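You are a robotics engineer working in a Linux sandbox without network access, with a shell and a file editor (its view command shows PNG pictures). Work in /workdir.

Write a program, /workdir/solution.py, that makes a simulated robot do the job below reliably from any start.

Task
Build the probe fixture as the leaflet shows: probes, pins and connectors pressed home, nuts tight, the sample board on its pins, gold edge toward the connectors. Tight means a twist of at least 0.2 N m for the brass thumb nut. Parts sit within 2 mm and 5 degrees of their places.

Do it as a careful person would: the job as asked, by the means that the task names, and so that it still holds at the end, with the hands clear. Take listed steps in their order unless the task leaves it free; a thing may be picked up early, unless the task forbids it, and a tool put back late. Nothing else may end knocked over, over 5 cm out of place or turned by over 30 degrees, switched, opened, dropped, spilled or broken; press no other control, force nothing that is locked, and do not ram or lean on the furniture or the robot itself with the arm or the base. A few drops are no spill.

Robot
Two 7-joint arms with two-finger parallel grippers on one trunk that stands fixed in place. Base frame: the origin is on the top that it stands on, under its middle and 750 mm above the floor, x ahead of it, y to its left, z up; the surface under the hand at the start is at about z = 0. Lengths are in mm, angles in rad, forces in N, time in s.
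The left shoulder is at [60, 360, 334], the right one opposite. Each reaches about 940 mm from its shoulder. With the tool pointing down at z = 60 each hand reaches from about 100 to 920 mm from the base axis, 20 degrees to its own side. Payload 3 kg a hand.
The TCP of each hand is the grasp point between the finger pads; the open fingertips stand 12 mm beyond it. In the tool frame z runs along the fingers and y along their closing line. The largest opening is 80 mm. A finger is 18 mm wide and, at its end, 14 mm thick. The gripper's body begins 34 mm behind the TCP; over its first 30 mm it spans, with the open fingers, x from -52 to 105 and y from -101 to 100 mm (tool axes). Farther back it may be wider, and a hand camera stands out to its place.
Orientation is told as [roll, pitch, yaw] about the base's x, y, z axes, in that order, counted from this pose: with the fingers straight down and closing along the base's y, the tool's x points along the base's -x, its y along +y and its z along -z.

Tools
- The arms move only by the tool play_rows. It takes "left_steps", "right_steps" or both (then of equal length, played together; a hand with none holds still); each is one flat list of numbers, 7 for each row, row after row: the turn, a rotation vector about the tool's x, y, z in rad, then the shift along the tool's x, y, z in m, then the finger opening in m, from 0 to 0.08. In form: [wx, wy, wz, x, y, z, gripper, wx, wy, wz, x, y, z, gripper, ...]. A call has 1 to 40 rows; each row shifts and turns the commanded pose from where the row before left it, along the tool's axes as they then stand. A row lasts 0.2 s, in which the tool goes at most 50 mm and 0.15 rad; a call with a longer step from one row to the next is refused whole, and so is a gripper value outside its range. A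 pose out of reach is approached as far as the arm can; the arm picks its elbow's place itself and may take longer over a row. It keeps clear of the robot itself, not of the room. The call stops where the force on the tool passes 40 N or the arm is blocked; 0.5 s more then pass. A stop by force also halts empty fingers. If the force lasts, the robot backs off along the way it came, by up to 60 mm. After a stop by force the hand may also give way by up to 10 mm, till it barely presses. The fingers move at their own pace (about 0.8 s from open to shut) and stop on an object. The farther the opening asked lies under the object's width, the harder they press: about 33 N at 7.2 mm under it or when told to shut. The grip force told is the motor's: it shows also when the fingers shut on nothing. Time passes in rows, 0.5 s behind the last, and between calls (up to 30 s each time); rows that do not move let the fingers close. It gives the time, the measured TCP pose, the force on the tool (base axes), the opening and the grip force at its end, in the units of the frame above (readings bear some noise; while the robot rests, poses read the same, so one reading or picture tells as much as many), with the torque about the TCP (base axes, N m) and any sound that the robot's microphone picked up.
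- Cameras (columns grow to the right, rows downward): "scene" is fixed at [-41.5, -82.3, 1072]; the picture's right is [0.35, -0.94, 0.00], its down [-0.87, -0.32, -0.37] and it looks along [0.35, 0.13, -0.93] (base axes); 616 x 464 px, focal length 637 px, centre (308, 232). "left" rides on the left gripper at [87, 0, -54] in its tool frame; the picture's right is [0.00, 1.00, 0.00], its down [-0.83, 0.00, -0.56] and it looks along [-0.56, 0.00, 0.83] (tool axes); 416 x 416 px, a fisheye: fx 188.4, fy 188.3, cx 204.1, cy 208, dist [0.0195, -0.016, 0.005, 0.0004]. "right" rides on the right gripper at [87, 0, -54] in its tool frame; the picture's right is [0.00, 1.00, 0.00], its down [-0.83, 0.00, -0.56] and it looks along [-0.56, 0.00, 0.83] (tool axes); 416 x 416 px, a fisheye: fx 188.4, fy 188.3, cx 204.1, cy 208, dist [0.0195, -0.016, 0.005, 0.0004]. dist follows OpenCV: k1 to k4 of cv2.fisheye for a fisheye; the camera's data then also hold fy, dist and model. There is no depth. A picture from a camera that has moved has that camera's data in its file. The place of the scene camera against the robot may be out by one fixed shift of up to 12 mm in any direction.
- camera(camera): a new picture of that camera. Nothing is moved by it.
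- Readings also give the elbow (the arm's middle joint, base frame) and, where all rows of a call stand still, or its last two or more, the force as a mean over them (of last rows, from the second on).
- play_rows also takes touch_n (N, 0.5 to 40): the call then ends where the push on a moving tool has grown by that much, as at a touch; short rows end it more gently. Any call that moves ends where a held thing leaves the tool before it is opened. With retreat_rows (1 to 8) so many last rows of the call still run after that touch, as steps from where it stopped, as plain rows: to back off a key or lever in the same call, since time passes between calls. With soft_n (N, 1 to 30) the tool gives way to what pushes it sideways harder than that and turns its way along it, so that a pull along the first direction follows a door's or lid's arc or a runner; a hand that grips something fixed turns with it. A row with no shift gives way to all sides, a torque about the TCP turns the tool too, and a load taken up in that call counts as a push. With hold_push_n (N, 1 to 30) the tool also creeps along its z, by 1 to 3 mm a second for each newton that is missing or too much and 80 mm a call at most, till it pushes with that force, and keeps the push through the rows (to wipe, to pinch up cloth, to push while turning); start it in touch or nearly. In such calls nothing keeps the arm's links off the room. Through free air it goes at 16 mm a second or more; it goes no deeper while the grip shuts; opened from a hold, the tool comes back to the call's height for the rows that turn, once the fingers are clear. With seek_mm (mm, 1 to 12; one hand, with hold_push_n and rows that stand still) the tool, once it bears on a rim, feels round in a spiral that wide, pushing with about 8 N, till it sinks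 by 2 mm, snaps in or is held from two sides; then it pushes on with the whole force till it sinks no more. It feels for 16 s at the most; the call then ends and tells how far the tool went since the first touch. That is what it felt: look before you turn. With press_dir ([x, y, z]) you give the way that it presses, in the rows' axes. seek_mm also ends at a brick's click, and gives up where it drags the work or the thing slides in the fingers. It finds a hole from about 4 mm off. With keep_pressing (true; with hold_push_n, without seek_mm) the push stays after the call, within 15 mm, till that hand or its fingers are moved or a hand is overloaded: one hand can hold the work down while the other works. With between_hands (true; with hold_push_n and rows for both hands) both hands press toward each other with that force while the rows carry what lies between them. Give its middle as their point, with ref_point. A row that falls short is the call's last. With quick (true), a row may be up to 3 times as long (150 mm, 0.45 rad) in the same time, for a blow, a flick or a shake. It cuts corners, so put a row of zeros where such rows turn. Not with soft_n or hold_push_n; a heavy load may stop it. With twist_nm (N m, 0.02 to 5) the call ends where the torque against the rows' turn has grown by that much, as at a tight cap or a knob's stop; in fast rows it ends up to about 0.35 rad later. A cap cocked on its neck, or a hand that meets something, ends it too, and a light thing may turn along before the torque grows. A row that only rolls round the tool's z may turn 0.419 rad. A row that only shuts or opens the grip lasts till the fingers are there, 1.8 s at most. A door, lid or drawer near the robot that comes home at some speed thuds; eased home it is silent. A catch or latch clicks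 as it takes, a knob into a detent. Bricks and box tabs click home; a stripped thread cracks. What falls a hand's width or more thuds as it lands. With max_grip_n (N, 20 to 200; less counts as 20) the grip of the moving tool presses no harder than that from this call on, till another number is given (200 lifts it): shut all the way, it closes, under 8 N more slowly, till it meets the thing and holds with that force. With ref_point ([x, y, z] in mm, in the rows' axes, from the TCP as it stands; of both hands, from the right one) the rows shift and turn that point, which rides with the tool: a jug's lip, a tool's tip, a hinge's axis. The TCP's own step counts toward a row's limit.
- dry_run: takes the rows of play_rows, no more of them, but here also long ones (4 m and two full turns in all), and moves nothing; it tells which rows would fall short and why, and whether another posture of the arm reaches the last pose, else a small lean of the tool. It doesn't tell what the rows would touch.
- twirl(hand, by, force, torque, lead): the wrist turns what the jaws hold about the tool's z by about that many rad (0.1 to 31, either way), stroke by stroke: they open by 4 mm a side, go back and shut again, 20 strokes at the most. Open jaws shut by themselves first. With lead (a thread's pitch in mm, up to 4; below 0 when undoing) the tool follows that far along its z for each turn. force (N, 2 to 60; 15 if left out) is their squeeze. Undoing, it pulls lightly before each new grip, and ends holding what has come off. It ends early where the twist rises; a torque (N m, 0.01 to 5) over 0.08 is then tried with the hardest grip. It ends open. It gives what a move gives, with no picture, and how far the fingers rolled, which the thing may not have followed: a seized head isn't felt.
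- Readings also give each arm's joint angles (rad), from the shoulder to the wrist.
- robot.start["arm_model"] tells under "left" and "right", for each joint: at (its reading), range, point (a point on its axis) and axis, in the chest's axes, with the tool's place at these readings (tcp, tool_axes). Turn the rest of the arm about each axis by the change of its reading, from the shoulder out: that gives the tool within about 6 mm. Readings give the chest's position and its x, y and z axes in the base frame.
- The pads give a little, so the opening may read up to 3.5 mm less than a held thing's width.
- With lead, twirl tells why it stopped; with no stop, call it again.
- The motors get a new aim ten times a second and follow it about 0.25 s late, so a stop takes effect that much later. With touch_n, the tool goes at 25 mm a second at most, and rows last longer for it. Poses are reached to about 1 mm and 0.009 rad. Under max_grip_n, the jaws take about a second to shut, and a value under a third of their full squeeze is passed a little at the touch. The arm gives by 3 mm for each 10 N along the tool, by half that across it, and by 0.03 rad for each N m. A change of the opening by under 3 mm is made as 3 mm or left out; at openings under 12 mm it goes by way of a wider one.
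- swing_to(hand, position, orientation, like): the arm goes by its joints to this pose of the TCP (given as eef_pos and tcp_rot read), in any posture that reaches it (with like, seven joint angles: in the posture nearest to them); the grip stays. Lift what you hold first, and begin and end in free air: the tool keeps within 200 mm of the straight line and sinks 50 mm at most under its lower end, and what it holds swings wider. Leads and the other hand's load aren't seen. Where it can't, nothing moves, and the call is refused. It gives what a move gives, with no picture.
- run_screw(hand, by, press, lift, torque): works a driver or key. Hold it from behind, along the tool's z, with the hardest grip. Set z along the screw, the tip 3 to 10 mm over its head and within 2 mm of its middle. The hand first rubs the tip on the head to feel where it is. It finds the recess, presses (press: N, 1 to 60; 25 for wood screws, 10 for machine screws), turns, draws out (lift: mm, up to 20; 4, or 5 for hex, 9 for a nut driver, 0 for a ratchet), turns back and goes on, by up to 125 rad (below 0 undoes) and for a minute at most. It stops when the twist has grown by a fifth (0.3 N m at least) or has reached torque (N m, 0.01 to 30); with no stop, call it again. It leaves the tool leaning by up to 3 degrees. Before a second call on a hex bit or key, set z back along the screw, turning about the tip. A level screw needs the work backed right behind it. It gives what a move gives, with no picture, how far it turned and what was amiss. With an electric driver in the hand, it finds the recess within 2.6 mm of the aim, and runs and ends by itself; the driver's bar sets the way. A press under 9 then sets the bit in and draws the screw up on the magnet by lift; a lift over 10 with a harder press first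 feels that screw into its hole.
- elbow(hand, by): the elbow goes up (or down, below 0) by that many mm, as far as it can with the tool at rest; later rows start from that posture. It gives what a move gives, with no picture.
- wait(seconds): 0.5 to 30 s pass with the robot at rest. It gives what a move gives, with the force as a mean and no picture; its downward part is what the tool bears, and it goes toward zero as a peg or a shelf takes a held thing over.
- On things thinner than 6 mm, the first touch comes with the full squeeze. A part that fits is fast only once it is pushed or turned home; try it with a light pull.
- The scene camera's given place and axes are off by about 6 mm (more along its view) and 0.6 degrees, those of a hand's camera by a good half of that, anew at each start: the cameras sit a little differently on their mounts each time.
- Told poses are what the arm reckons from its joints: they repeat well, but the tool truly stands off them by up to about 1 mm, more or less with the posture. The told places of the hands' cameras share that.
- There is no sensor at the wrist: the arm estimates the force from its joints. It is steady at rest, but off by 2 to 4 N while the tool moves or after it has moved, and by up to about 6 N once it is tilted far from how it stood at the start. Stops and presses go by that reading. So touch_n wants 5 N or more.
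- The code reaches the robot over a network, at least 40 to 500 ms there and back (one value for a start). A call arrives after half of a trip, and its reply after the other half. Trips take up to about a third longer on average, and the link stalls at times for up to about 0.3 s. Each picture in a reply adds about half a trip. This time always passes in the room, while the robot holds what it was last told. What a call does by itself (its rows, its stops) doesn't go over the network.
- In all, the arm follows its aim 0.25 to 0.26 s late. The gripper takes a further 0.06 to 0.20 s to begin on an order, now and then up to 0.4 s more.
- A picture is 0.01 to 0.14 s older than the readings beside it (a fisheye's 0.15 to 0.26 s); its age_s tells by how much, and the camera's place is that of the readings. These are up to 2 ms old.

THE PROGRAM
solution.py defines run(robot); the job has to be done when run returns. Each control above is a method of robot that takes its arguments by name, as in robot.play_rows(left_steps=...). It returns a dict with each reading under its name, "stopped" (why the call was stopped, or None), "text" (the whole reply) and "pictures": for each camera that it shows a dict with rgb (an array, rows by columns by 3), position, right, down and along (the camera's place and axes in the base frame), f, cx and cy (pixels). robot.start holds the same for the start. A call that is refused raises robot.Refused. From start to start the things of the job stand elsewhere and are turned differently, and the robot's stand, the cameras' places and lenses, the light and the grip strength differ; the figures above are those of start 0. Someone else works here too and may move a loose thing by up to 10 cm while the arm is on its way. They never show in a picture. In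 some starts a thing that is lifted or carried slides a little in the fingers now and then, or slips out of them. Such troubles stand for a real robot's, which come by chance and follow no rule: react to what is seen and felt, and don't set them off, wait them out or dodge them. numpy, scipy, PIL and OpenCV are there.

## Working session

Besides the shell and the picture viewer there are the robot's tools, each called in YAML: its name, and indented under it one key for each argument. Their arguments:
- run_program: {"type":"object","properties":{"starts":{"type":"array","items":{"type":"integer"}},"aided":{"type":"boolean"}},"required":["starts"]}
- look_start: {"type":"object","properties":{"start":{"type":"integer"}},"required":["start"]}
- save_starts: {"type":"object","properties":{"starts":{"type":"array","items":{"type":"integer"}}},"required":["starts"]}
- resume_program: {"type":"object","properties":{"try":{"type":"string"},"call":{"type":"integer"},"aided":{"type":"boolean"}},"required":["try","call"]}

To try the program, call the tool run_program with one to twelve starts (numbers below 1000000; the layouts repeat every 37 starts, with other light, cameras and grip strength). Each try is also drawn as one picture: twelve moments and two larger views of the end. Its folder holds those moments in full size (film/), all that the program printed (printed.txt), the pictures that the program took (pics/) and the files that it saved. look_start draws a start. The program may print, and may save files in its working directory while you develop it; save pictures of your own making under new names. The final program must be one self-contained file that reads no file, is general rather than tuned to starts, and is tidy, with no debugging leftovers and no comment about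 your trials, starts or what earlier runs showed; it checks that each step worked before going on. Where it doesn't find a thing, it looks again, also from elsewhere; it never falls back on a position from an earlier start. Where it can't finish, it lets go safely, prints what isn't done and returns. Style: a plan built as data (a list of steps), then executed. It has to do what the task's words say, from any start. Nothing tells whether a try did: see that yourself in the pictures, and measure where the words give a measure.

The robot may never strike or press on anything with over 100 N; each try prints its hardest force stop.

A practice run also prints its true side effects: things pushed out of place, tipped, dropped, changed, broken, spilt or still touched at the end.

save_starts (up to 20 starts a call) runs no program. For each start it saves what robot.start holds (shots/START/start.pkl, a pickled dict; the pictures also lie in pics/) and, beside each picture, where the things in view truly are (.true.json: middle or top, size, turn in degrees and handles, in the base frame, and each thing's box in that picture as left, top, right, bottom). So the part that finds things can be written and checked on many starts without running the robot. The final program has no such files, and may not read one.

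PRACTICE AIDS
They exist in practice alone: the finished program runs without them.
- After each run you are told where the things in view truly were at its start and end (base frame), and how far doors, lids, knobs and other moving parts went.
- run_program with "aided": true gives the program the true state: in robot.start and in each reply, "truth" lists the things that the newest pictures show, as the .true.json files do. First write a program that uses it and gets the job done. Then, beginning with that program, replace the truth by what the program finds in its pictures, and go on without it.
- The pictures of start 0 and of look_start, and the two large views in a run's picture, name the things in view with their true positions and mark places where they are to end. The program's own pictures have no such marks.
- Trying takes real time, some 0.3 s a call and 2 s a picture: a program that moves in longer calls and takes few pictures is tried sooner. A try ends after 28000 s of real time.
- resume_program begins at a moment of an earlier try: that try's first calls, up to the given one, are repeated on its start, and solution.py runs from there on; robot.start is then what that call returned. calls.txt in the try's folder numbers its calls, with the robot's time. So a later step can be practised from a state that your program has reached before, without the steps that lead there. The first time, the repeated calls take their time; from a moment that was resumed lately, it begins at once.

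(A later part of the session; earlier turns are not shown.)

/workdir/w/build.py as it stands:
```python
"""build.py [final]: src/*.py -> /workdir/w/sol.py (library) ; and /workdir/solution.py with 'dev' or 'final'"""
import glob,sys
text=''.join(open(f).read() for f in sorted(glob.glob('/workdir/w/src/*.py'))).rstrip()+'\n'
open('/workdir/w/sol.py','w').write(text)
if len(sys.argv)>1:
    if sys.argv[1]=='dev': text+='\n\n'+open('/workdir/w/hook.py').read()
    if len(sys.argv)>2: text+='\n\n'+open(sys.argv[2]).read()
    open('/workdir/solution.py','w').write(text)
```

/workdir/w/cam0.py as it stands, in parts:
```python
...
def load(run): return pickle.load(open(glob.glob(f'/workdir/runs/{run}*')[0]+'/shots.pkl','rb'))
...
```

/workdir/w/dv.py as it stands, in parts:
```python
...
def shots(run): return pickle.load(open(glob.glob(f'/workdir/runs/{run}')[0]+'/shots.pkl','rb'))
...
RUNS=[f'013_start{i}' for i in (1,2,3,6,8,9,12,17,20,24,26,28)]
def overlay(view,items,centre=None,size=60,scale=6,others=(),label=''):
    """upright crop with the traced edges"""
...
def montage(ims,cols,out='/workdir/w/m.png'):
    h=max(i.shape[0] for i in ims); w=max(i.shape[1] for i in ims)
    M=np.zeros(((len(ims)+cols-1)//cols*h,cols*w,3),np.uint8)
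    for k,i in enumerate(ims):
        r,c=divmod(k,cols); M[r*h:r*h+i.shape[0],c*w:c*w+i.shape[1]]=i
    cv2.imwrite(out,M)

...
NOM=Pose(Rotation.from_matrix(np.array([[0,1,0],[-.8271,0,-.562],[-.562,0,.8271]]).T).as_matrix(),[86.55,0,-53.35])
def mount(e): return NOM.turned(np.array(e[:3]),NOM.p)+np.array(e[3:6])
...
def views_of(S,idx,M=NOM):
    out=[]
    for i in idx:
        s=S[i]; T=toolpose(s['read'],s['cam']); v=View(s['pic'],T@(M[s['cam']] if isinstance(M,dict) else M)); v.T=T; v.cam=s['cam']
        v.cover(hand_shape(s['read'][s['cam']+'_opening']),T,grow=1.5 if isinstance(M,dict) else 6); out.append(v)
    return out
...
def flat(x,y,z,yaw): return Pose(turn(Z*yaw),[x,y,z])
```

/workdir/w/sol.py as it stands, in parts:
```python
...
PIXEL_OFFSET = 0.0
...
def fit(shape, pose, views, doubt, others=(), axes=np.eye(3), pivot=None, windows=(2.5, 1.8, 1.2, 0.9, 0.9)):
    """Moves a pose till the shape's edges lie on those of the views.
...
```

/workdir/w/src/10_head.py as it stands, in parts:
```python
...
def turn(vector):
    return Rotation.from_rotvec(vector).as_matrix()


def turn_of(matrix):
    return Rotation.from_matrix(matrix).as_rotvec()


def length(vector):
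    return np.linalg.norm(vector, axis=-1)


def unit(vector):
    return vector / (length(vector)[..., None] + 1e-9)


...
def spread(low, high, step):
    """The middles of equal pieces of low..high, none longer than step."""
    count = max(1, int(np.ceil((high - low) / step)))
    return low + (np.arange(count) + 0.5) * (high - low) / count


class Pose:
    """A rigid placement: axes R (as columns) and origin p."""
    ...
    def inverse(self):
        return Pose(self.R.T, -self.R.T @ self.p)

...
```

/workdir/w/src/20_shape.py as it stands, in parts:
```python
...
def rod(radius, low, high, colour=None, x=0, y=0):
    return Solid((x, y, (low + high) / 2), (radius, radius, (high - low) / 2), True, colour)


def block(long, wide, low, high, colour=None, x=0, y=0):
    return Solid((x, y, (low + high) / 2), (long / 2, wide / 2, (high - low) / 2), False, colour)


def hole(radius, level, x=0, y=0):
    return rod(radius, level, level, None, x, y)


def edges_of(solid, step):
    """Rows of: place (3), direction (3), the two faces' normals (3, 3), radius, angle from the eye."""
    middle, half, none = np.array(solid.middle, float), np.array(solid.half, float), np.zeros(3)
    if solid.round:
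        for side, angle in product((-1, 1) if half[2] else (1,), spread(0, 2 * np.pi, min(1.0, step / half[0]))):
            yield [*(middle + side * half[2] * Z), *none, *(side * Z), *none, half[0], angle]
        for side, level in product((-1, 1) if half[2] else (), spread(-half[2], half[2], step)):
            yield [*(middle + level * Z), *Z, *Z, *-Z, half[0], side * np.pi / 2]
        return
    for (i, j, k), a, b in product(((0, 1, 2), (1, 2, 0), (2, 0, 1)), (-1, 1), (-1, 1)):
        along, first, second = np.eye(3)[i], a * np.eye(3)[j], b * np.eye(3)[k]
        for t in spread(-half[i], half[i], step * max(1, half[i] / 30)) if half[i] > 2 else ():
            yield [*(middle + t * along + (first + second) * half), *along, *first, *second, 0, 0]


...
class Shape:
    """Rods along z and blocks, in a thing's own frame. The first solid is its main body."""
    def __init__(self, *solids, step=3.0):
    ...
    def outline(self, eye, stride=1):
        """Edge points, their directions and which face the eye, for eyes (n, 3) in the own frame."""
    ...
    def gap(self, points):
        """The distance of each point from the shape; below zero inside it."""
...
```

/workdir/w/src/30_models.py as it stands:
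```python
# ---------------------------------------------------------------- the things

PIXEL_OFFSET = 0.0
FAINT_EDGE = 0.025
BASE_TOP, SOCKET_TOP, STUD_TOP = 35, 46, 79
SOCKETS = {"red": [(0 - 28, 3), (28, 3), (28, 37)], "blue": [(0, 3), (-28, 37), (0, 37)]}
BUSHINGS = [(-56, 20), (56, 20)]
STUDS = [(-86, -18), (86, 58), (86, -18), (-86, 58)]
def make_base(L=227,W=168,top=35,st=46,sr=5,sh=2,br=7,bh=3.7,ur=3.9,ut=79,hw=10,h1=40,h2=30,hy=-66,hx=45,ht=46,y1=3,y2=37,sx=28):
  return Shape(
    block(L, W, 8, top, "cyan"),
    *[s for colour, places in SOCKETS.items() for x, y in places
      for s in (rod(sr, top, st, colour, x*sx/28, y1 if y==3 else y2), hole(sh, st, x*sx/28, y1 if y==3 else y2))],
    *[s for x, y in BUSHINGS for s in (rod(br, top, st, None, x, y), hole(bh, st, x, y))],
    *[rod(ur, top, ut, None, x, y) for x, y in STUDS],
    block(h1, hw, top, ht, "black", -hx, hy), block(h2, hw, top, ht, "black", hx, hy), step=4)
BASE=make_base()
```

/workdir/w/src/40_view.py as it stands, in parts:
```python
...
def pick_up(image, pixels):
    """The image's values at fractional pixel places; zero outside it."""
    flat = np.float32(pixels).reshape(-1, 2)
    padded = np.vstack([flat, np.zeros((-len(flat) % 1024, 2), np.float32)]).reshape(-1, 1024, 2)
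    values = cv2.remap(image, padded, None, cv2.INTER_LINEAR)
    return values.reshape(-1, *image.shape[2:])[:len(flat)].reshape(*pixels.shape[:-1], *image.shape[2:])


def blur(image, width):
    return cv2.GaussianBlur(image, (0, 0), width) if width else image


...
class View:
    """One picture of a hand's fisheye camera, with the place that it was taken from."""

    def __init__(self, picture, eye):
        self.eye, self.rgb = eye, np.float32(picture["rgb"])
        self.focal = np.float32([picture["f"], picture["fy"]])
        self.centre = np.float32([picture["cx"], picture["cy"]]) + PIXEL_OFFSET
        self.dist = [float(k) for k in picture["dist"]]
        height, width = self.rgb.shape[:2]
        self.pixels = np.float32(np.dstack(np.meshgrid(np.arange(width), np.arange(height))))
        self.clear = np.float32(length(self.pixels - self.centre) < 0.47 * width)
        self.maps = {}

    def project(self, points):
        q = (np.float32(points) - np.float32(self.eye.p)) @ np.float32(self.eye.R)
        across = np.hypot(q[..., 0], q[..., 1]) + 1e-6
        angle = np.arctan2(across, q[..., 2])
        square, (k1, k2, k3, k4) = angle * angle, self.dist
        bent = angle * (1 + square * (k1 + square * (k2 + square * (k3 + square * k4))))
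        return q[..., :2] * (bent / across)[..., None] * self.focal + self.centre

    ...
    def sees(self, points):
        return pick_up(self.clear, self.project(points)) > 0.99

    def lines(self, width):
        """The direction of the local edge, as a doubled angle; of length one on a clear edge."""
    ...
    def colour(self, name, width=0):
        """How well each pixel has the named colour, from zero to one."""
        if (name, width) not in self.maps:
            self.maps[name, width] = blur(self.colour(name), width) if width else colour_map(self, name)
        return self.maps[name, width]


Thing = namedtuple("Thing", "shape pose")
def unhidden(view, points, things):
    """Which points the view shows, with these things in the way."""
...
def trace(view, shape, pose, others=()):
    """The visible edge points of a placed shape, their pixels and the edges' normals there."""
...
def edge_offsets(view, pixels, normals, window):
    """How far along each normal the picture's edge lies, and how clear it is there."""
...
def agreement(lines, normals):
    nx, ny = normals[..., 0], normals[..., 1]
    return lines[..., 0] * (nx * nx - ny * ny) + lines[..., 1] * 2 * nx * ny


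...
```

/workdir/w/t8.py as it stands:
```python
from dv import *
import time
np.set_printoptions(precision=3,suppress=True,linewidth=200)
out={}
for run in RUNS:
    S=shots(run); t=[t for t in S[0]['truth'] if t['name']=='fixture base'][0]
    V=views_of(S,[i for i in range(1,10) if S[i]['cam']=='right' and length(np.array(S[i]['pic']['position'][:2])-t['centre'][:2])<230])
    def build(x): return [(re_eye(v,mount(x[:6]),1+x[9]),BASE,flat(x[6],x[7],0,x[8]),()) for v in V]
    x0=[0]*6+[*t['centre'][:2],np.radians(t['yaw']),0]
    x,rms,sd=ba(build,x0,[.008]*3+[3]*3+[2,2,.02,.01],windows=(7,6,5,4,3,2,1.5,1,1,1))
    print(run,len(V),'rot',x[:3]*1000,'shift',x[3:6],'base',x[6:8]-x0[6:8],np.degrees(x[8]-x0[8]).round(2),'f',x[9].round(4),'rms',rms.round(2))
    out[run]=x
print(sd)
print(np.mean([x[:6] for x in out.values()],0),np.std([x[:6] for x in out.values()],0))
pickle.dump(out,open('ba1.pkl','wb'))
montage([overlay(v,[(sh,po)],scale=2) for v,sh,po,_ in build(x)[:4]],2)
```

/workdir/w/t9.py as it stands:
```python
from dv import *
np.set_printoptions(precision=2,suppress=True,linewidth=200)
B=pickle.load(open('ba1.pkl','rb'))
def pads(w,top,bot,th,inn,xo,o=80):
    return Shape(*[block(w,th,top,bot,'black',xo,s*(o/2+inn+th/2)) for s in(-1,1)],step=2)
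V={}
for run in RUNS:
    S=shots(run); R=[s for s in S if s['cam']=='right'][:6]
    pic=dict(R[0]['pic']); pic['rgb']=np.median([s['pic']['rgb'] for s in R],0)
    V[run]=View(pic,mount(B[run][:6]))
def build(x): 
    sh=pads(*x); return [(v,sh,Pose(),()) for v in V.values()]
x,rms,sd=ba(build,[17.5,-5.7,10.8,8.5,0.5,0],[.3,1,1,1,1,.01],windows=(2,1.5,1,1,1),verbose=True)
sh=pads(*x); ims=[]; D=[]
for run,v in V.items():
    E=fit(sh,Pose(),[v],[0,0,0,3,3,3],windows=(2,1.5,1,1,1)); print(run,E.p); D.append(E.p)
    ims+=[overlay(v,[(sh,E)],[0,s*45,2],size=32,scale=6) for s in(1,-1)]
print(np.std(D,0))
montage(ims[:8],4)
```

View /workdir/w/m.png

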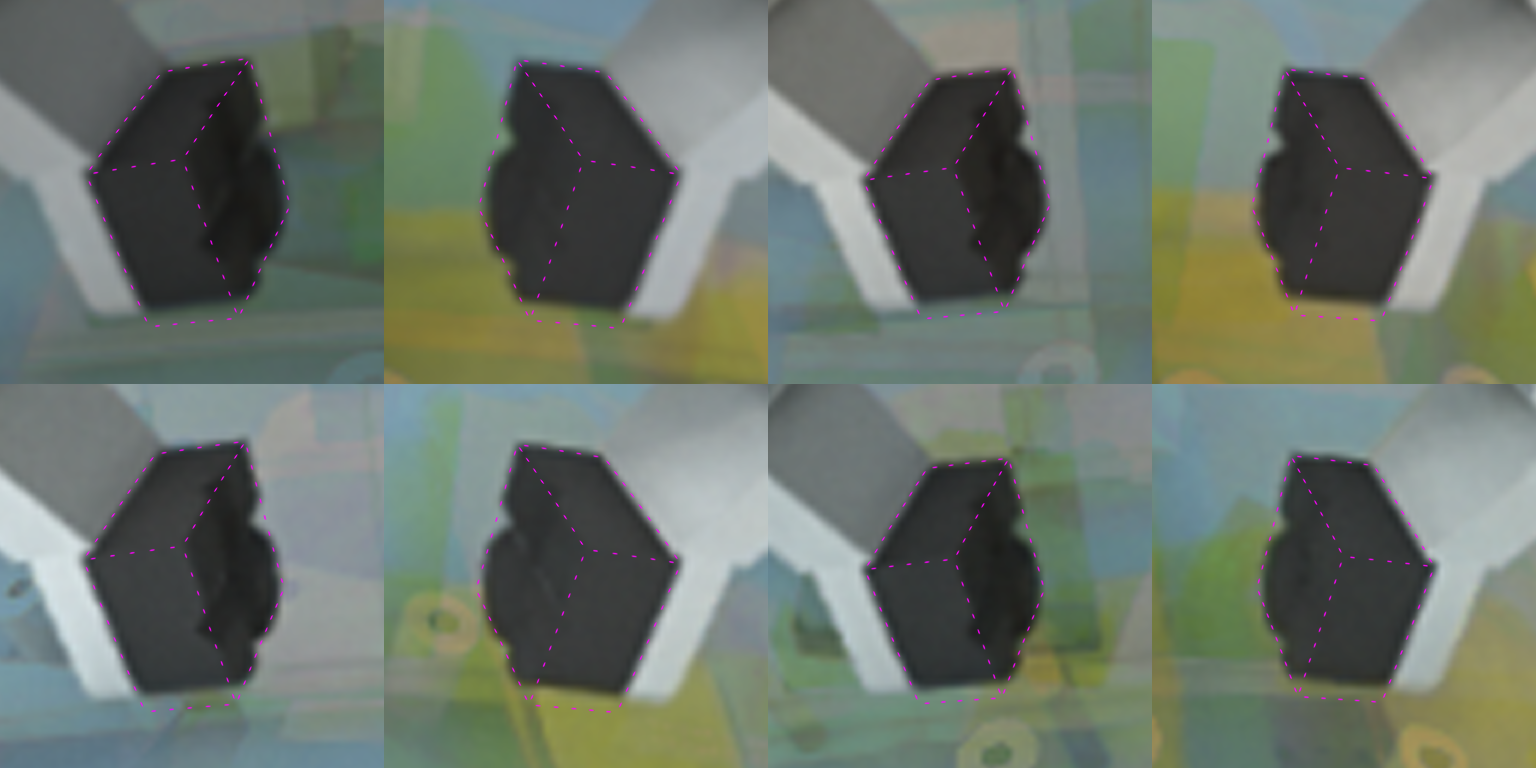

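```bash
cd /workdir/w && sed -i 's/\[2,2,.02,.01\]/[2,2,.02,0]/' t8.py && python3 t8.py | tail -14 && sed -i 's/\[17.5,-5.7,10.8,8.5,0.5,0\]/[17.6,-6.2,8.2,8.3,0.8,0]/' t9.py && python3 t9.py
```

```text
013_start1 4 rot [-2.431 -0.381  1.845] shift [-3.427 -0.469  5.984] base [0.054 0.018] -0.06 f 0.0 rms 0.34
013_start2 4 rot [-2.661  3.858  4.714] shift [ 1.269 -2.577 -0.977] base [ 0.175 -0.264] -0.1 f 0.0 rms 0.33
013_start3 5 rot [-3.789  3.571  0.979] shift [-4.235  2.513  3.719] base [ 0.407 -0.831] -0.53 f 0.0 rms 0.34
013_start6 6 rot [-2.43  -0.324 -1.892] shift [ 2.214 -0.89  -4.885] base [-0.263 -0.143] 0.18 f 0.0 rms 0.32
013_start8 4 rot [ 2.792  5.147 -0.484] shift [-4.189  0.457 -1.843] base [-0.685  0.218] -0.01 f 0.0 rms 0.31
013_start9 5 rot [-5.221 -1.01   0.147] shift [ 0.189  3.553 -1.634] base [-0.071 -0.454] -0.0 f 0.0 rms 0.34
013_start12 5 rot [2.102 1.046 7.081] shift [-1.781  1.156 -1.493] base [0.294 0.41 ] -0.39 f 0.0 rms 0.32
013_start17 4 rot [-0.598  1.151 -1.29 ] shift [1.334 1.605 2.232] base [-0.036 -0.077] -0.41 f 0.0 rms 0.34
013_start20 4 rot [-0.925  4.885  6.268] shift [-3.592 -2.504  1.223] base [-0.416 -0.407] 0.04 f 0.0 rms 0.32
013_start24 5 rot [-1.419  1.613 -6.301] shift [-0.995  0.329 -1.048] base [-0.01  -0.059] -0.49 f 0.0 rms 0.35
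013_start26 6 rot [ 2.647 -1.21  -3.115] shift [-5.244  1.002  0.127] base [0.03  0.471] 0.13 f 0.0 rms 0.31
013_start28 5 rot [-5.595 -3.919  0.439] shift [-0.207 -1.73  -3.049] base [ 0.113 -0.216] 0.23 f 0.0 rms 0.32
[0.    0.001 0.    0.085 0.08  0.065 0.033 0.034 0.    0.   ]
[-0.001  0.001  0.001 -1.555  0.204 -0.137] [0.003 0.003 0.004 2.435 1.839 2.878]
2 1584 0.779 [17.85 -6.25  8.42  8.7   0.32  0.  ]
1.5 1584 0.581 [17.8  -6.26  8.55  8.87  0.16  0.  ]
1 1584 0.469 [17.8  -6.26  8.56  8.92  0.1   0.  ]
1 1584 0.465 [17.78 -6.26  8.58  8.95  0.07  0.  ]
1 1584 0.466 [17.76 -6.26  8.6   8.98  0.04  0.  ]
013_start1 [-0.28  0.1  -0.01]
013_start2 [-0.25  0.21 -0.07]
013_start3 [ 0.07  0.21 -0.35]
013_start6 [ 0.13  0.32 -0.2 ]
013_start8 [ 0.02 -0.09  0.11]
013_start9 [-0.02  0.06  0.06]
013_start12 [0.   0.28 0.41]
013_start17 [0.08 0.21 0.21]
013_start20 [ 0.02  0.05 -0.19]
013_start24 [0.02 0.1  0.12]
013_start26 [0.12 0.51 0.13]
013_start28 [-0.07  0.04 -0.1 ]
[0.13 0.15 0.2 ]
```

View /workdir/w/m.png

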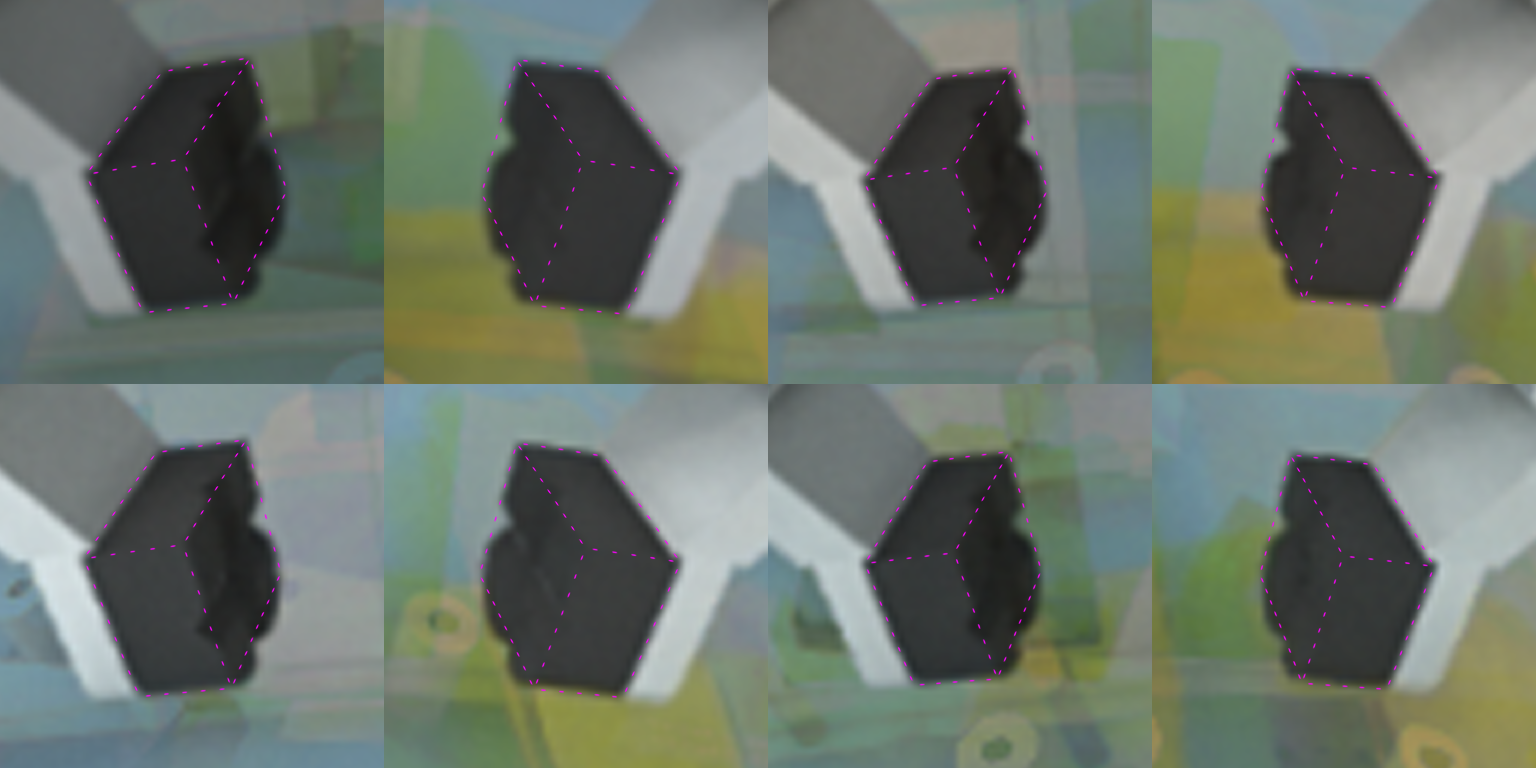

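```bash
cd /workdir/w && cat > src/50_match.py <<'E'
def likeness(shape, R, p, views, width, stride=1):
    """For many poses at once: how well the shape's edges, and its colours, match the nearest views."""
    R, p = np.float32(R), np.float32(p)
    ranges = np.array([length(p + R @ shape.middle - view.eye.p) for view in views])
    weights = (ranges.min(0) / ranges) ** 3
    sums = np.zeros((4, len(p)))
    for view, weight in zip(views, weights):
        near = np.flatnonzero(weight > 0.3)
        for at in np.array_split(near, len(near) * len(shape.edges) // stride // 200000 + 1) if len(near) else ():
            axes, origin = R[at].transpose(0, 2, 1), p[at, None]
            points, directions, facing = shape.outline((axes @ (np.float32(view.eye.p) - p[at])[..., None])[..., 0], stride)
            pixels = view.project(points @ axes + origin)
            along = unit(view.project((points + directions) @ axes + origin) - pixels)
            seen = facing * pick_up(view.clear, pixels)
            sums[0, at] -= weight[at] * (agreement(pick_up(view.lines(width), pixels), along) * seen).sum(1)
            sums[1, at] += weight[at] * (0.8 * seen + 0.2 * facing).sum(1)
            for name in set(shape.tints):
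                pixels = view.project(shape.spots[shape.tints == name][::stride] @ axes + origin)
                seen = pick_up(view.clear, pixels)
                sums[2, at] += weight[at] * (pick_up(view.colour(name, width), pixels) * seen).sum(1)
                sums[3, at] += weight[at] * (0.8 * seen + 0.2).sum(1)
    return sums[0] / (sums[1] + 1e-6), sums[2] / (sums[3] + 1e-6)


def calibrate(pictures):
    """The place of a hand's camera in its tool frame, from the open pads, which all its pictures show."""
    view = View({**pictures[0], "rgb": np.median([picture["rgb"] for picture in pictures], 0)}, MOUNT)
    shifts = np.array(list(product(np.arange(-9, 9.1, 1.0), repeat=3)))
    edges, colours = likeness(PADS, np.tile(np.eye(3), (len(shifts), 1, 1)), shifts, [view], 1.0, stride=2)
    pads = fit(PADS, Pose(p=shifts[np.argmax(edges * colours)]), [view], [0.004] * 3 + [3] * 3, pivot=MOUNT.p)
    return pads.inverse() @ MOUNT


E
cat >> src/30_models.py <<'E'
MOUNT = Pose(Rotation.from_euler("zy", [np.pi / 2, -0.5968]).as_matrix(), (86.55, 0, -53.35))
PADS = Shape(*[block(17.8, 9, -6.3, 8.6, "black", y=side * 44.5) for side in (-1, 1)], step=2)
def colour_map(view,name): return np.float32(view.rgb.max(-1)<75)
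E
python3 build.py; cat >> dv.py <<'E'
_cache={}
def calib(run):
    import os
    f=f'/workdir/w/cal_{run}.pkl'
    if os.path.exists(f): return {h:Pose(*v) for h,v in pickle.load(open(f,'rb')).items()}
    S=shots(run); M={}
    for h in('left','right'):
        P=[s['pic'] for s in S if s['cam']==h and s['read'][h+'_opening']>79.5][:6]
        if P: M[h]=calibrate(P)
    pickle.dump({h:(m.R,m.p) for h,m in M.items()},open(f,'wb')); return M
def truth(run):
    S=shots(run); T={}
    for s in S:
        for t in s['truth'] or []: T[(t['name'],tuple(t['centre']))]=t
    return list(T.values())
E
cat > t10.py <<'E'
from dv import *
import time
np.set_printoptions(precision=2,suppress=True,linewidth=200)
print(MOUNT.R-NOM.R)
B=pickle.load(open('ba1.pkl','rb'))
for run in RUNS:
    t=time.time(); M=calib(run); E=mount(B[run][:6])@M['right'].inverse()
    print(run,E.p,turn_of(E.R)*1000,'left',M['left'].p-NOM.p,round(time.time()-t,2))
print(pickle.load(open('/workdir/runs/013_start9/truth.pkl','rb'))[-1]); 
import json
print([t['name'] for t in json.load(open(glob.glob('/workdir/shots/9/pics/*scene*.true.json')[0]))][:40] if glob.glob('/workdir/shots/9/pics/*scene*.true.json') else glob.glob('/workdir/shots/9/*/*'))
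E
python3 t10.py
```

```text
[[ 0. -0.  0.]
 [ 0.  0.  0.]
 [ 0.  0.  0.]]
013_start1 [-0.24  0.1   0.02] [-1.5  -0.19  1.05] left [-1.74  2.48  0.92] 1.2
013_start2 [-0.21  0.25 -0.03] [-1.2   4.28  3.49] left [ 1.   -0.32 -4.34] 1.23
013_start3 [ 0.1   0.19 -0.33] [-1.64  3.68 -0.37] left [-0.52 -0.59 -0.04] 0.74
013_start6 [ 0.18  0.28 -0.18] [-2.26 -0.19 -1.76] left [ 5.03  1.66 -7.27] 0.91
013_start8 [ 0.02 -0.07  0.14] [0.64 5.57 0.91] left [ 1.62  0.86 -0.4 ] 0.73
013_start9 [0.   0.03 0.08] [-3.67 -0.79 -1.03] left [ 1.8  -1.45 -3.4 ] 0.72
013_start12 [0.04 0.4  0.43] [2.44 1.32 6.58] left [ 0.38  0.12 -2.16] 1.08
013_start17 [0.13 0.18 0.19] [ 0.01  1.16 -1.59] left [ 0.33  3.02 -4.35] 0.83
013_start20 [ 0.04  0.14 -0.18] [-0.08  4.98  5.26] left [-3.98 -0.66 -0.68] 0.78
013_start24 [ 0.06 -0.    0.13] [-2.56  1.89 -4.94] left [ 2.53  1.98 -1.12] 0.87
013_start26 [0.17 0.49 0.12] [ 1.25 -0.85 -2.42] left [-2.83 -4.27  1.14] 0.82
013_start28 [-0.03  0.01 -0.05] [-3.76 -3.5  -0.62] left [ 1.8  -0.52 -4.37] 1.23
{'name': 'grey connector', 'centre': [369.0, -174.0, 14.0], 'size': [44.0, 13.0, 28.0], 'yaw': 102.0, 'tilt': 90, 'foot_top_z': [7.0, 20.0]}Traceback (most recent call last):
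  File "/workdir/w/t10.py", line 11, in <module>
    print([t['name'] for t in json.load(open(glob.glob('/workdir/shots/9/pics/*scene*.true.json')[0]))][:40] if glob.glob('/workdir/shots/9/pics/*scene*.true.json') else glob.glob('/workdir/shots/9/*/*'))
           ~^^^^^^^^
TypeError: string indices must be integers, not 'str'
```

```bash
cd /workdir/w && cat > t11.py <<'E'
from dv import *
np.set_printoptions(precision=2,suppress=True,linewidth=200)
C={}
for run in RUNS:
    S=shots(run); M=calib(run); T=truth(run); V=views_of(S,range(len(S)),M)
    for v in V:
        body=np.median(v.rgb[375:400,150:260].reshape(-1,3),0)
        C.setdefault('body',[]).append(body)
        def add(n,P):
            P=np.array(P,float).reshape(-1,3); k=v.sees(P)&(length(P-v.eye.p)<260)
            for c in pick_up(v.rgb,v.project(P))[k]: C.setdefault(n,[]).append(c)
        for t in T:
            c=np.array(t['centre'],float); n=t['name']; P=flat(*c,np.radians(t['yaw']))
            if 'probe' in n: add(n,c+[0,0,-6])
            elif 'pin' in n: add(n,[c+[0,0,k] for k in(-5,3,10)]); add('holder',c-[0,0,24])
            elif 'spacer' in n: add(n,[c+[0,0,14]+[7*np.cos(a),7*np.sin(a),0] for a in(0,2,4)] if t['tilt']==0 else [c])
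            elif 'nut' in n and t['tilt']==0: add(n,[c+[8.5*np.cos(a),8.5*np.sin(a),5] for a in(0,2,4)])
            elif 'connector' in n: add(n,[P([k,0,4 if t['tilt']==0 else 0]) for k in(-10,0,10)])
            elif 'base' in n: add('base',P([[0,-35,-5],[0,70,-5],[100,-40,-5]])); add('table',[[170,c[1],0],[455,c[1],0]] if 290<c[0]<330 else np.zeros((0,3)))
            elif 'plate' in n and t['tilt']<3: add(n,P([[70,20,-4],[-70,20,-4],[40,-20,-4]]))
            elif 'board' in n: add(n,P([[50,15,-7],[-56,15,-7],[25,-10,-7]]))
        pr=np.array([t['centre'] for t in T if 'probe' in t['name']],float); add('tray',[[*pr.mean(0)[:2],7]]); add('shirt',[[*(pr.mean(0)[:2]+[60,-260]),35]])
for n,c in C.items():
    c=np.log(np.array(c)+10); u=c[:,0]-c[:,1]; w=c[:,2]-c[:,1]; l=np.exp(c.max(1))-10
    q=lambda a:np.percentile(a,[5,25,50,75,95])
    print(f'{n:20s}',len(c),'R/G',q(u),'B/G',q(w),'max',q(l).round())
E
python3 t11.py
```

```text
Traceback (most recent call last):
  File "/workdir/w/t11.py", line 19, in <module>
    elif 'base' in n: add('base',P([[0,-35,-5],[0,70,-5],[100,-40,-5]])); add('table',[[170,c[1],0],[455,c[1],0]] if 290<c[0]<330 else np.zeros((0,3)))
                                                                          ~~~^^^^^^^^^^^^^^^^^^^^^^^^^^^^^^^^^^^^^^^^^^^^^^^^^^^^^^^^^^^^^^^^^^^^^^^^^^
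  File "/workdir/w/t11.py", line 10, in add
    P=np.array(P,float).reshape(-1,3); k=v.sees(P)&(length(P-v.eye.p)<260)
                                         ~~~~~~^^^
  File "/workdir/w/sol.py", line 245, in sees
    return pick_up(self.clear, self.project(points)) > 0.99
           ~~~~~~~^^^^^^^^^^^^^^^^^^^^^^^^^^^^^^^^^^
  File "/workdir/w/sol.py", line 195, in pick_up
    values = cv2.remap(image, padded, None, cv2.INTER_LINEAR)
cv2.error: OpenCV(4.12.0) /io/opencv/modules/imgproc/src/imgwarp.cpp:1703: error: (-215:Assertion failed) !_map1.empty() in function 'remap'
```

```bash
cd /workdir/w && sed -i 's/np.zeros((-len(flat) % 1024, 2)/np.zeros((1024 - len(flat) % 1024, 2)/' src/40_view.py && python3 build.py && python3 t11.py
```

```text
body                 204 R/G [-0.08 -0.05 -0.03 -0.01  0.02] B/G [-0.04 -0.01  0.    0.02  0.04] max [138. 171. 191. 211. 233.]
shirt                29 R/G [0.08 0.1  0.13 0.15 0.16] B/G [-0.89 -0.86 -0.85 -0.83 -0.78] max [161. 173. 183. 190. 204.]
white spacer         481 R/G [-0.05 -0.02 -0.    0.01  0.03] B/G [-0.09 -0.07 -0.06 -0.04 -0.02] max [159. 182. 203. 222. 242.]
locating pin         324 R/G [-0.15 -0.1  -0.07 -0.04 -0.01] B/G [-0.02  0.    0.02  0.05  0.08] max [ 81.  94. 105. 127. 208.]
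holder               101 R/G [-0.13 -0.1  -0.07 -0.06 -0.03] B/G [-0.01  0.01  0.03  0.04  0.08] max [ 66.  74.  81.  89. 114.]
red probe            178 R/G [0.64 0.76 0.84 0.9  0.98] B/G [-0.15 -0.1  -0.07 -0.04 -0.  ] max [126. 139. 154. 165. 181.]
blue probe           174 R/G [-0.49 -0.42 -0.38 -0.32 -0.23] B/G [0.35 0.43 0.47 0.5  0.55] max [107. 132. 143. 159. 176.]
tray                 53 R/G [-0.12 -0.08 -0.06 -0.04 -0.02] B/G [0.01 0.02 0.03 0.04 0.07] max [114. 127. 138. 150. 164.]
base                 226 R/G [-0.28 -0.24 -0.21 -0.19 -0.15] B/G [0.   0.02 0.04 0.06 0.08] max [144. 168. 189. 208. 228.]
grey connector       115 R/G [-0.11 -0.07 -0.05 -0.02  0.01] B/G [-0.07 -0.02  0.01  0.04  0.06] max [ 71.  89. 110. 123. 148.]
table                31 R/G [-0.28 -0.24 -0.2  -0.18 -0.13] B/G [0.03 0.08 0.09 0.12 0.14] max [134. 156. 167. 189. 202.]
green sample board   165 R/G [-0.67 -0.6  -0.53 -0.42 -0.18] B/G [-0.41 -0.35 -0.3  -0.26 -0.16] max [ 92. 110. 123. 139. 159.]
guide plate          66 R/G [0.01 0.07 0.1  0.1  0.11] B/G [-0.49 -0.45 -0.42 -0.36 -0.31] max [169. 197. 206. 217. 243.]
green connector      26 R/G [-0.9  -0.88 -0.75 -0.59 -0.45] B/G [-0.52 -0.51 -0.49 -0.46 -0.41] max [ 90. 106. 133. 137. 145.]
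brass thumb nut      67 R/G [0.13 0.15 0.17 0.18 0.19] B/G [-0.67 -0.65 -0.64 -0.62 -0.57] max [136. 148. 155. 168. 188.]
```

```bash
cd /workdir/w && cat > src/30_models.py <<'E'
# ---------------------------------------------------------------- the things

# Colours against the gripper's white: log(R/G), log(B/G), leeway in both, least and most brightness.
COLOURS = {
    "red": (0.88, -0.07, 0.5, 0.3, 0.2, 2), "blue": (-0.37, 0.48, 0.3, 0.22, 0.2, 2),
    "green": (-0.65, -0.42, 0.45, 0.27, 0.2, 2), "brass": (0.18, -0.58, 0.16, 0.24, 0.25, 2),
    "yellow": (0.12, -0.42, 0.14, 0.2, 0.4, 2), "cyan": (-0.19, 0.03, 0.1, 0.06, 0.55, 2),
    "white": (0.03, -0.06, 0.09, 0.08, 0.65, 2), "grey": (-0.02, 0.0, 0.11, 0.12, 0.3, 0.85),
    "steel": (-0.04, 0.01, 0.13, 0.1, 0.25, 2), "black": (0, 0, 0.5, 0.5, 0.01, 0.42),
    "paper": (0.05, -0.06, 0.09, 0.08, 0.45, 2),
}
FAINT_EDGE = 0.025

BASE_TOP, SOCKET_TOP, STUD_TOP = 35, 46, 79
SOCKETS = {"red": [(-28, 3), (28, 3), (28, 37)], "blue": [(0, 3), (-28, 37), (0, 37)]}
BUSHINGS = [(-56, 20), (56, 20)]
STUDS = [(-86, -18), (86, 58), (86, -18), (-86, 58)]

BASE = Shape(
    block(227, 168, 8, BASE_TOP, "cyan"),
    *[solid for colour, places in SOCKETS.items() for x, y in places
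      for solid in (rod(5, BASE_TOP, SOCKET_TOP, colour, x, y), hole(2, SOCKET_TOP, x, y))],
    *[solid for x, y in BUSHINGS for solid in (rod(7, BASE_TOP, SOCKET_TOP, None, x, y), hole(3.7, SOCKET_TOP, x, y))],
    *[rod(3.9, BASE_TOP, STUD_TOP, None, x, y) for x, y in STUDS],
    block(40, 10, BASE_TOP, SOCKET_TOP, "black", -45, -66), block(30, 10, BASE_TOP, SOCKET_TOP, "black", 45, -66), step=4)


def probe(colour, r=5.5, a=10, b=24, rs=1.5, rt=1.8, top=46):
    return Shape(rod(r, a, b, colour), rod(rs, 0, a), rod(rt, b, top))


def connector(long, colour, w=13, a=9, top=28, tl=8, tw=5.5):
    return Shape(block(long, w, a, top, colour), block(long - tl, tw, 0, a, "black"))


def pin(r=6, a=10, b=47, rs=3.5, rt=2.3, top=56):
    return Shape(rod(r, a, b, "steel"), rod(rs, 0, a), rod(rt, b, top))


def spacer(r=8.5, top=29, h=4.5):
    return Shape(rod(r, 0, top, "white"), hole(h, top), hole(h, 0))


def nut(r=12.5, top=12, h=4):
    return Shape(rod(r, 0, top, "brass"), hole(h, top), hole(h, 0))


def plate(L=204, W=104, t=5, hl=42, hw=10, hy=45, top=19, c=4.4, p=6.5, q=2.45):
    return Shape(block(L, W, 0, t, "yellow"), *[block(hl, hw, t, top, "black", y=side * hy) for side in (-1, 1)],
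                 *[hole(c, t, x, y - 20) for x, y in STUDS], *[hole(p, t, x, 0) for x, _ in BUSHINGS],
                 *[hole(q, t, x, y - 20) for places in SOCKETS.values() for x, y in places], step=4)


def board(L=136, W=56, t=2.5, sl=27, sw=28, sx=0, sy=3.5, top=18, h=2.5, gl=100, gw=8, gy=-24, wl=20, ww=12, wx=32, wy=12, wt=10):
    return Shape(block(L, W, 0, t, "green"), block(sl, sw, t, top, "black", sx, sy), block(gl, gw, t-.2, t+.2, "yellow", 0, gy),
                 block(wl, ww, t, wt, None, wx, wy), *[hole(h, t, x, 0) for x, _ in BUSHINGS], step=4)


UPRIGHT, ON_SIDE, ON_FACE = np.eye(3), turn(Y * np.pi / 2), turn(X * np.pi / 2)


@dataclass(eq=False)
class Kind:
    name: str
    shape: Shape
    count: int
    stances: list


KINDS = {kind.name: kind for kind in (
    Kind("base", BASE, 1, [(UPRIGHT, 2 * np.pi)]),
    Kind("plate", plate(), 1, [(UPRIGHT, np.pi)]),
    Kind("board", board(), 1, [(UPRIGHT, 2 * np.pi)]),
    Kind("red probe", probe("red"), 3, [(UPRIGHT, 0), (ON_SIDE, 2 * np.pi)]),
    Kind("blue probe", probe("blue"), 3, [(UPRIGHT, 0), (ON_SIDE, 2 * np.pi)]),
    Kind("spacer", spacer(), 4, [(UPRIGHT, 0), (ON_SIDE, np.pi)]),
    Kind("nut", nut(), 4, [(UPRIGHT, 0), (ON_SIDE, np.pi)]),
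    Kind("green connector", connector(34, "green"), 1, [(UPRIGHT, np.pi), (ON_FACE, 2 * np.pi)]),
    Kind("pin", pin(), 2, [(UPRIGHT, 0), (ON_SIDE, 2 * np.pi)]),
    Kind("grey connector", connector(44, "grey"), 1, [(UPRIGHT, np.pi), (ON_FACE, 2 * np.pi)]),
)}

MOUNT = Pose(Rotation.from_euler("zy", [np.pi / 2, -0.5968]).as_matrix(), (86.55, 0, -53.35))
PADS = Shape(*[block(17.8, 9, -6.3, 8.6, "black", y=side * 44.5) for side in (-1, 1)], step=2)


E
python3 - <<'E'
import re
f='/workdir/w/src/40_view.py'; s=open(f).read()
s=s.replace('''    def __init__(self, picture, eye):
        self.eye, self.rgb = eye, np.float32(picture["rgb"])''','''    def __init__(self, picture, eye, white=(190, 190, 190)):
        self.eye, self.rgb, self.white = eye, np.float32(picture["rgb"]), np.float32(white)''')
s=s.replace(' + PIXEL_OFFSET','')
s=s.replace('''        if (name, width) not in self.maps:
            self.maps[name, width] = blur(self.colour(name), width) if width else colour_map(self, name)
        return self.maps[name, width]
''','''        if name not in self.maps:
            red, blue, red_leeway, blue_leeway, least, most = COLOURS[name]
            log = np.log((self.rgb + 10) / (self.white + 10))
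            off = (((log[..., 0] - log[..., 1] - red) / red_leeway) ** 2
                   + ((log[..., 2] - log[..., 1] - blue) / blue_leeway) ** 2)
            light = np.exp(log.max(-1))
            self.maps[name] = 1 / (1 + off ** 3 + (least / light) ** 10 + (light / most) ** 10)
        if (name, width) not in self.maps:
            self.maps[name, width] = blur(self.maps[name], width)
        return self.maps[name, width]
''')
open(f,'w').write(s)
f='/workdir/w/src/20_shape.py'; s=open(f).read()
s=s.replace('''        for side, angle in product((-1, 1) if half[2] else (1,), spread''','''        for side, angle in product((-1, 1) if half[2] else (1 if middle[2] else -1,), spread''')
open(f,'w').write(s)
f='/workdir/w/src/50_match.py'; s=open(f).read()
s=s.replace('''    """The place of a hand's camera in its tool frame, from the open pads, which all its pictures show."""''','''    """From pictures of an open hand: its camera's place in the tool frame, and the gripper's colour."""''')
s=s.replace('''    return pads.inverse() @ MOUNT
''','''    return pads.inverse() @ MOUNT, pick_up(blur(view.rgb, 5), view.project(np.array([22, 0, -52])))
''')
s+='''def nearest(views, point, count=4):
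    """The views that show a point best."""
    ranked = sorted((view for view in views if view.sees(point)), key=lambda view: length(view.eye.p - point))
    return [view for view in ranked[:count] if length(view.eye.p - point) < 1.6 * length(ranked[0].eye.p - point)]


def match(shape, pose, views, others=()):
    """How well a placed shape explains the views, from zero to one, with hidden parts left out."""
    sums = np.zeros(4)
    for view in views:
        weight = length(view.eye.p - pose(shape.middle)) ** -2
        _, pixels, normals = trace(view, shape, pose, others)
        offsets, clearness = edge_offsets(view, pixels, normals, 1.0)
        spots = pose(shape.spots)
        entries = shape.entries(pose.inverse()(view.eye.p), shape.spots)
        tints = np.array([solid.colour or "" for solid in shape.bulk])[entries.argmin(1)]
        front = view.eye.p + np.minimum(entries.min(1), 1)[:, None] * (spots - view.eye.p)
        seen = unhidden(view, front, others) & (tints != "")
        share = sum(pick_up(view.colour(name), view.project(spots[seen & (tints == name)])).sum() for name in set(tints[seen]))
        sums += weight * np.array([(clearness * np.exp(-offsets ** 2)).sum(), len(pixels) + 4, share, seen.sum() + 1])
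    return sums[0] * sums[2] / (sums[1] * sums[3] + 1e-15)


def best_apart(scores, points, apart, count):
    """The indices of the best scores whose points lie apart."""
    chosen, scores = [], scores.copy()
    while len(chosen) < count and len(scores) and scores.max() > 0:
        chosen.append(scores.argmax())
        scores[length(points - points[chosen[-1]]) < apart] = 0
    return chosen


def polish(shape, R, middles, views, step, lean=1.0):
    """Improves rough poses by trying many around each of them, in ever smaller steps."""
    trials = np.random.default_rng(0).normal(size=(150, 6)) * [lean, lean, 1, 1, 1, 1.5]
    trials[0] = 0
    for size in step * np.array([0.8, 0.55, 0.35, 0.2]):
        tried_R = turn(trials[:, :3] * size / shape.radius) @ R[:, None]
        tried = middles[:, None] + trials[:, 3:] * size
        edges, colours = likeness(shape, tried_R.reshape(-1, 3, 3), (tried - tried_R @ shape.middle).reshape(-1, 3),
                                  views, round(0.5 + size / 2, 1), stride=1 + len(shape.edges) // 150)
        best = np.arange(len(R)), ((edges + 0.1) * colours).reshape(len(R), -1).argmax(1)
        R, middles = tried_R[best], tried[best]
    return [Pose(axes, middle - axes @ shape.middle) for axes, middle in zip(R, middles)]


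def search(kind, views, area, levels, others=(), tries=6):
    """The likeliest poses of a kind of thing in an area (least and most x, y), resting at about these levels."""
    shape, found = kind.shape, []
    step = float(np.clip(shape.radius / 9, 2.5, 7))
    width = round(step * 0.55, 1)
    grid = np.array(list(product(spread(*area[:2], step), spread(*area[2:], step), levels)))
    body = shape.spots[shape.tints == shape.tints[0]] - shape.middle
    for stance, period in kind.stances:
        middles = grid - ((shape.cloud - shape.middle) @ stance.T)[:, 2].min() * Z
        for other in others:
            near = length(middles - other.pose(other.shape.middle)) < other.shape.radius + 3
            near[near] = other.shape.gap(other.pose.inverse()(middles[near])) < 3
            middles = middles[~near]
        middles = middles[promising(shape, middles, views)]
        if not len(middles):
            continue
        yaws = spread(0, period, 1.6 * step / shape.radius)
        R = np.tile(turn(yaws[:, None] * Z) @ stance, (len(middles), 1, 1))
        middles = np.repeat(middles, len(yaws), 0)
        edges, colours = likeness(shape, R, middles - R @ shape.middle, views, width, stride=1 + len(shape.edges) // 60)
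        keys = np.hstack([middles * [1, 1, 0.3], R[:, :, 0] * shape.radius / 2, R[:, :, 2] * shape.radius / 2])
        best = best_apart((edges + 0.1) * colours, keys, 3.5 * step, tries + kind.count)
        for pose in polish(shape, R[best], middles[best], views, step) if best else ():
            near = nearest(views, pose(shape.middle))
            pose = fit(shape, pose, near, [0.1, 0.1, 0.2, 4, 4, 4], others)
            found.append((match(shape, pose, near, others), pose))
    return sorted(found, key=lambda entry: -entry[0])


def promising(shape, middles, views, count=1500):
    """The places where the views show most of the shape's main colour, and some edges."""
    ranges = np.array([length(middles - view.eye.p) for view in views])
    reach = round(np.sort(shape.halves[0])[1] / 3, 1)
    sums = np.zeros((3, len(middles)))
    for view, weight in zip(views, (ranges.min(0) / ranges) ** 3):
        pixels = view.project(middles)
        weight = weight * pick_up(view.clear, pixels)
        busy = blur(length(view.lines(1.0)), 1.5 * reach)
        sums += weight * np.array([pick_up(view.colour(shape.tints[0], reach), pixels), pick_up(busy, pixels), weight * 0 + 1])
    merit = sums[0] * sums[1] / (sums[2] + 0.1) ** 2
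    best = np.argsort(-merit)[:count]
    return best[merit[best] > 0.015]


'''
open(f,'w').write(s)
f='/workdir/w/dv.py'; s=open(f).read()
s=s.replace("return {h:Pose(*v) for h,v in pickle.load(open(f,'rb')).items()}","return {h:(Pose(*v[:2]),v[2]) for h,v in pickle.load(open(f,'rb')).items()}")
s=s.replace("{h:(m.R,m.p) for h,m in M.items()}","{h:(m.R,m.p,w) for h,(m,w) in M.items()}")
s=s.replace("v=View(s['pic'],T@(M[s['cam']] if isinstance(M,dict) else M))","v=View(s['pic'],T@M[s['cam']][0],M[s['cam']][1]) if isinstance(M,dict) else View(s['pic'],T@M)")
s+='''
NAMES={'fixture base':'base','white spacer':'spacer','guide plate':'plate','green sample board':'board','locating pin':'pin','brass thumb nut':'nut'}
def descr(sh,po):
    c=po((sh.cloud.min(0)+sh.cloud.max(0))/2)
    return f"({c[0]:.1f},{c[1]:.1f},{c[2]:.1f}) tilt {np.degrees(np.arccos(np.clip(po.R[2,2],-1,1))):.0f} yaw {np.degrees(po.yaw):.0f}"
'''
open(f,'w').write(s)
E
rm -f cal_*; python3 build.py; cat > t12.py <<'E'
from dv import *
import time
np.set_printoptions(precision=1,suppress=True,linewidth=200)
for run in [f'013_start{a}' for a in sys.argv[1:]]:
    S=shots(run); M=calib(run); T=truth(run); V=views_of(S,[0,1,2,3,4,5,10,11,12,13,14],M); print(run,M['right'][1],M['left'][1])
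    known=[]
    for k in KINDS.values():
        t0=time.process_time(); F=search(k,V,(150,500,-420,650),[0] if k.name=='base' else [5,20] if k.name in('plate','board') else [6],known)
        acc=[];rej=[]
        for sc,po in F:
            c=po(k.shape.middle)
            if any(length(c-p(k.shape.middle))<12 for _,p in acc+rej): continue
            (acc if len(acc)<k.count else rej).append((sc,po))
        tr=[t for t in T if NAMES.get(t['name'],t['name'])==k.name]; out=[]
        for sc,po in acc:
            c=po((k.shape.cloud.min(0)+k.shape.cloud.max(0))/2); d=sorted([(length(c-t['centre']),i) for i,t in enumerate(tr)])
            out.append(f"{sc:.2f} "+(f"{c-tr[d[0][1]]['centre']} t{np.degrees(np.arccos(np.clip(po.R[2,2],-1,1))):.0f}/{tr[d[0][1]]['tilt']}" if d and d[0][0]<10 else '?'+descr(k.shape,po)))
            known.append(Thing(k.shape,po))
        print(f' {k.name} {time.process_time()-t0:.1f}s',' | '.join(out),'|| next',[round(float(s),2) for s,_ in rej[:2]])
    pickle.dump([(t.shape.tints[0],t.pose.R,t.pose.p) for t in known],open(f'found_{run}.pkl','wb'))
montage([overlay(v,known,scale=2) for v in V[2:4]+V[7:9]],2)
E
python3 t12.py 28 9
```

```text
013_start28 [197.9 202.6 200.9] [193.  200.3 199.1]Traceback (most recent call last):
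  File "/workdir/w/t12.py", line 8, in <module>
    t0=time.process_time(); F=search(k,V,(150,500,-420,650),[0] if k.name=='base' else [5,20] if k.name in('plate','board') else [6],known)
                              ~~~~~~^^^^^^^^^^^^^^^^^^^^^^^^^^^^^^^^^^^^^^^^^^^^^^^^^^^^^^^^^^^^^^^^^^^^^^^^^^^^^^^^^^^^^^^^^^^^^^^^^^^^^^^
  File "/workdir/w/sol.py", line 511, in search
    near = nearest(views, pose(shape.middle))
  File "/workdir/w/sol.py", line 444, in nearest
    ranked = sorted((view for view in views if view.sees(point)), key=lambda view: length(view.eye.p - point))
  File "/workdir/w/sol.py", line 444, in <genexpr>
    ranked = sorted((view for view in views if view.sees(point)), key=lambda view: length(view.eye.p - point))
                                               ~~~~~~~~~^^^^^^^
  File "/workdir/w/sol.py", line 311, in sees
    return pick_up(self.clear, self.project(points)) > 0.99
           ~~~~~~~^^^^^^^^^^^^^^^^^^^^^^^^^^^^^^^^^^
  File "/workdir/w/sol.py", line 262, in pick_up
    return values.reshape(-1, *image.shape[2:])[:len(flat)].reshape(*pixels.shape[:-1], *image.shape[2:])
           ~~~~~~~~~~~~~~~~~~~~~~~~~~~~~~~~~~~~~~~~~~~~~~~~~~~~~~~~^^^^^^^^^^^^^^^^^^^^^^^^^^^^^^^^^^^^^^
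TypeError: reshape() takes exactly 1 argument (0 given)
```

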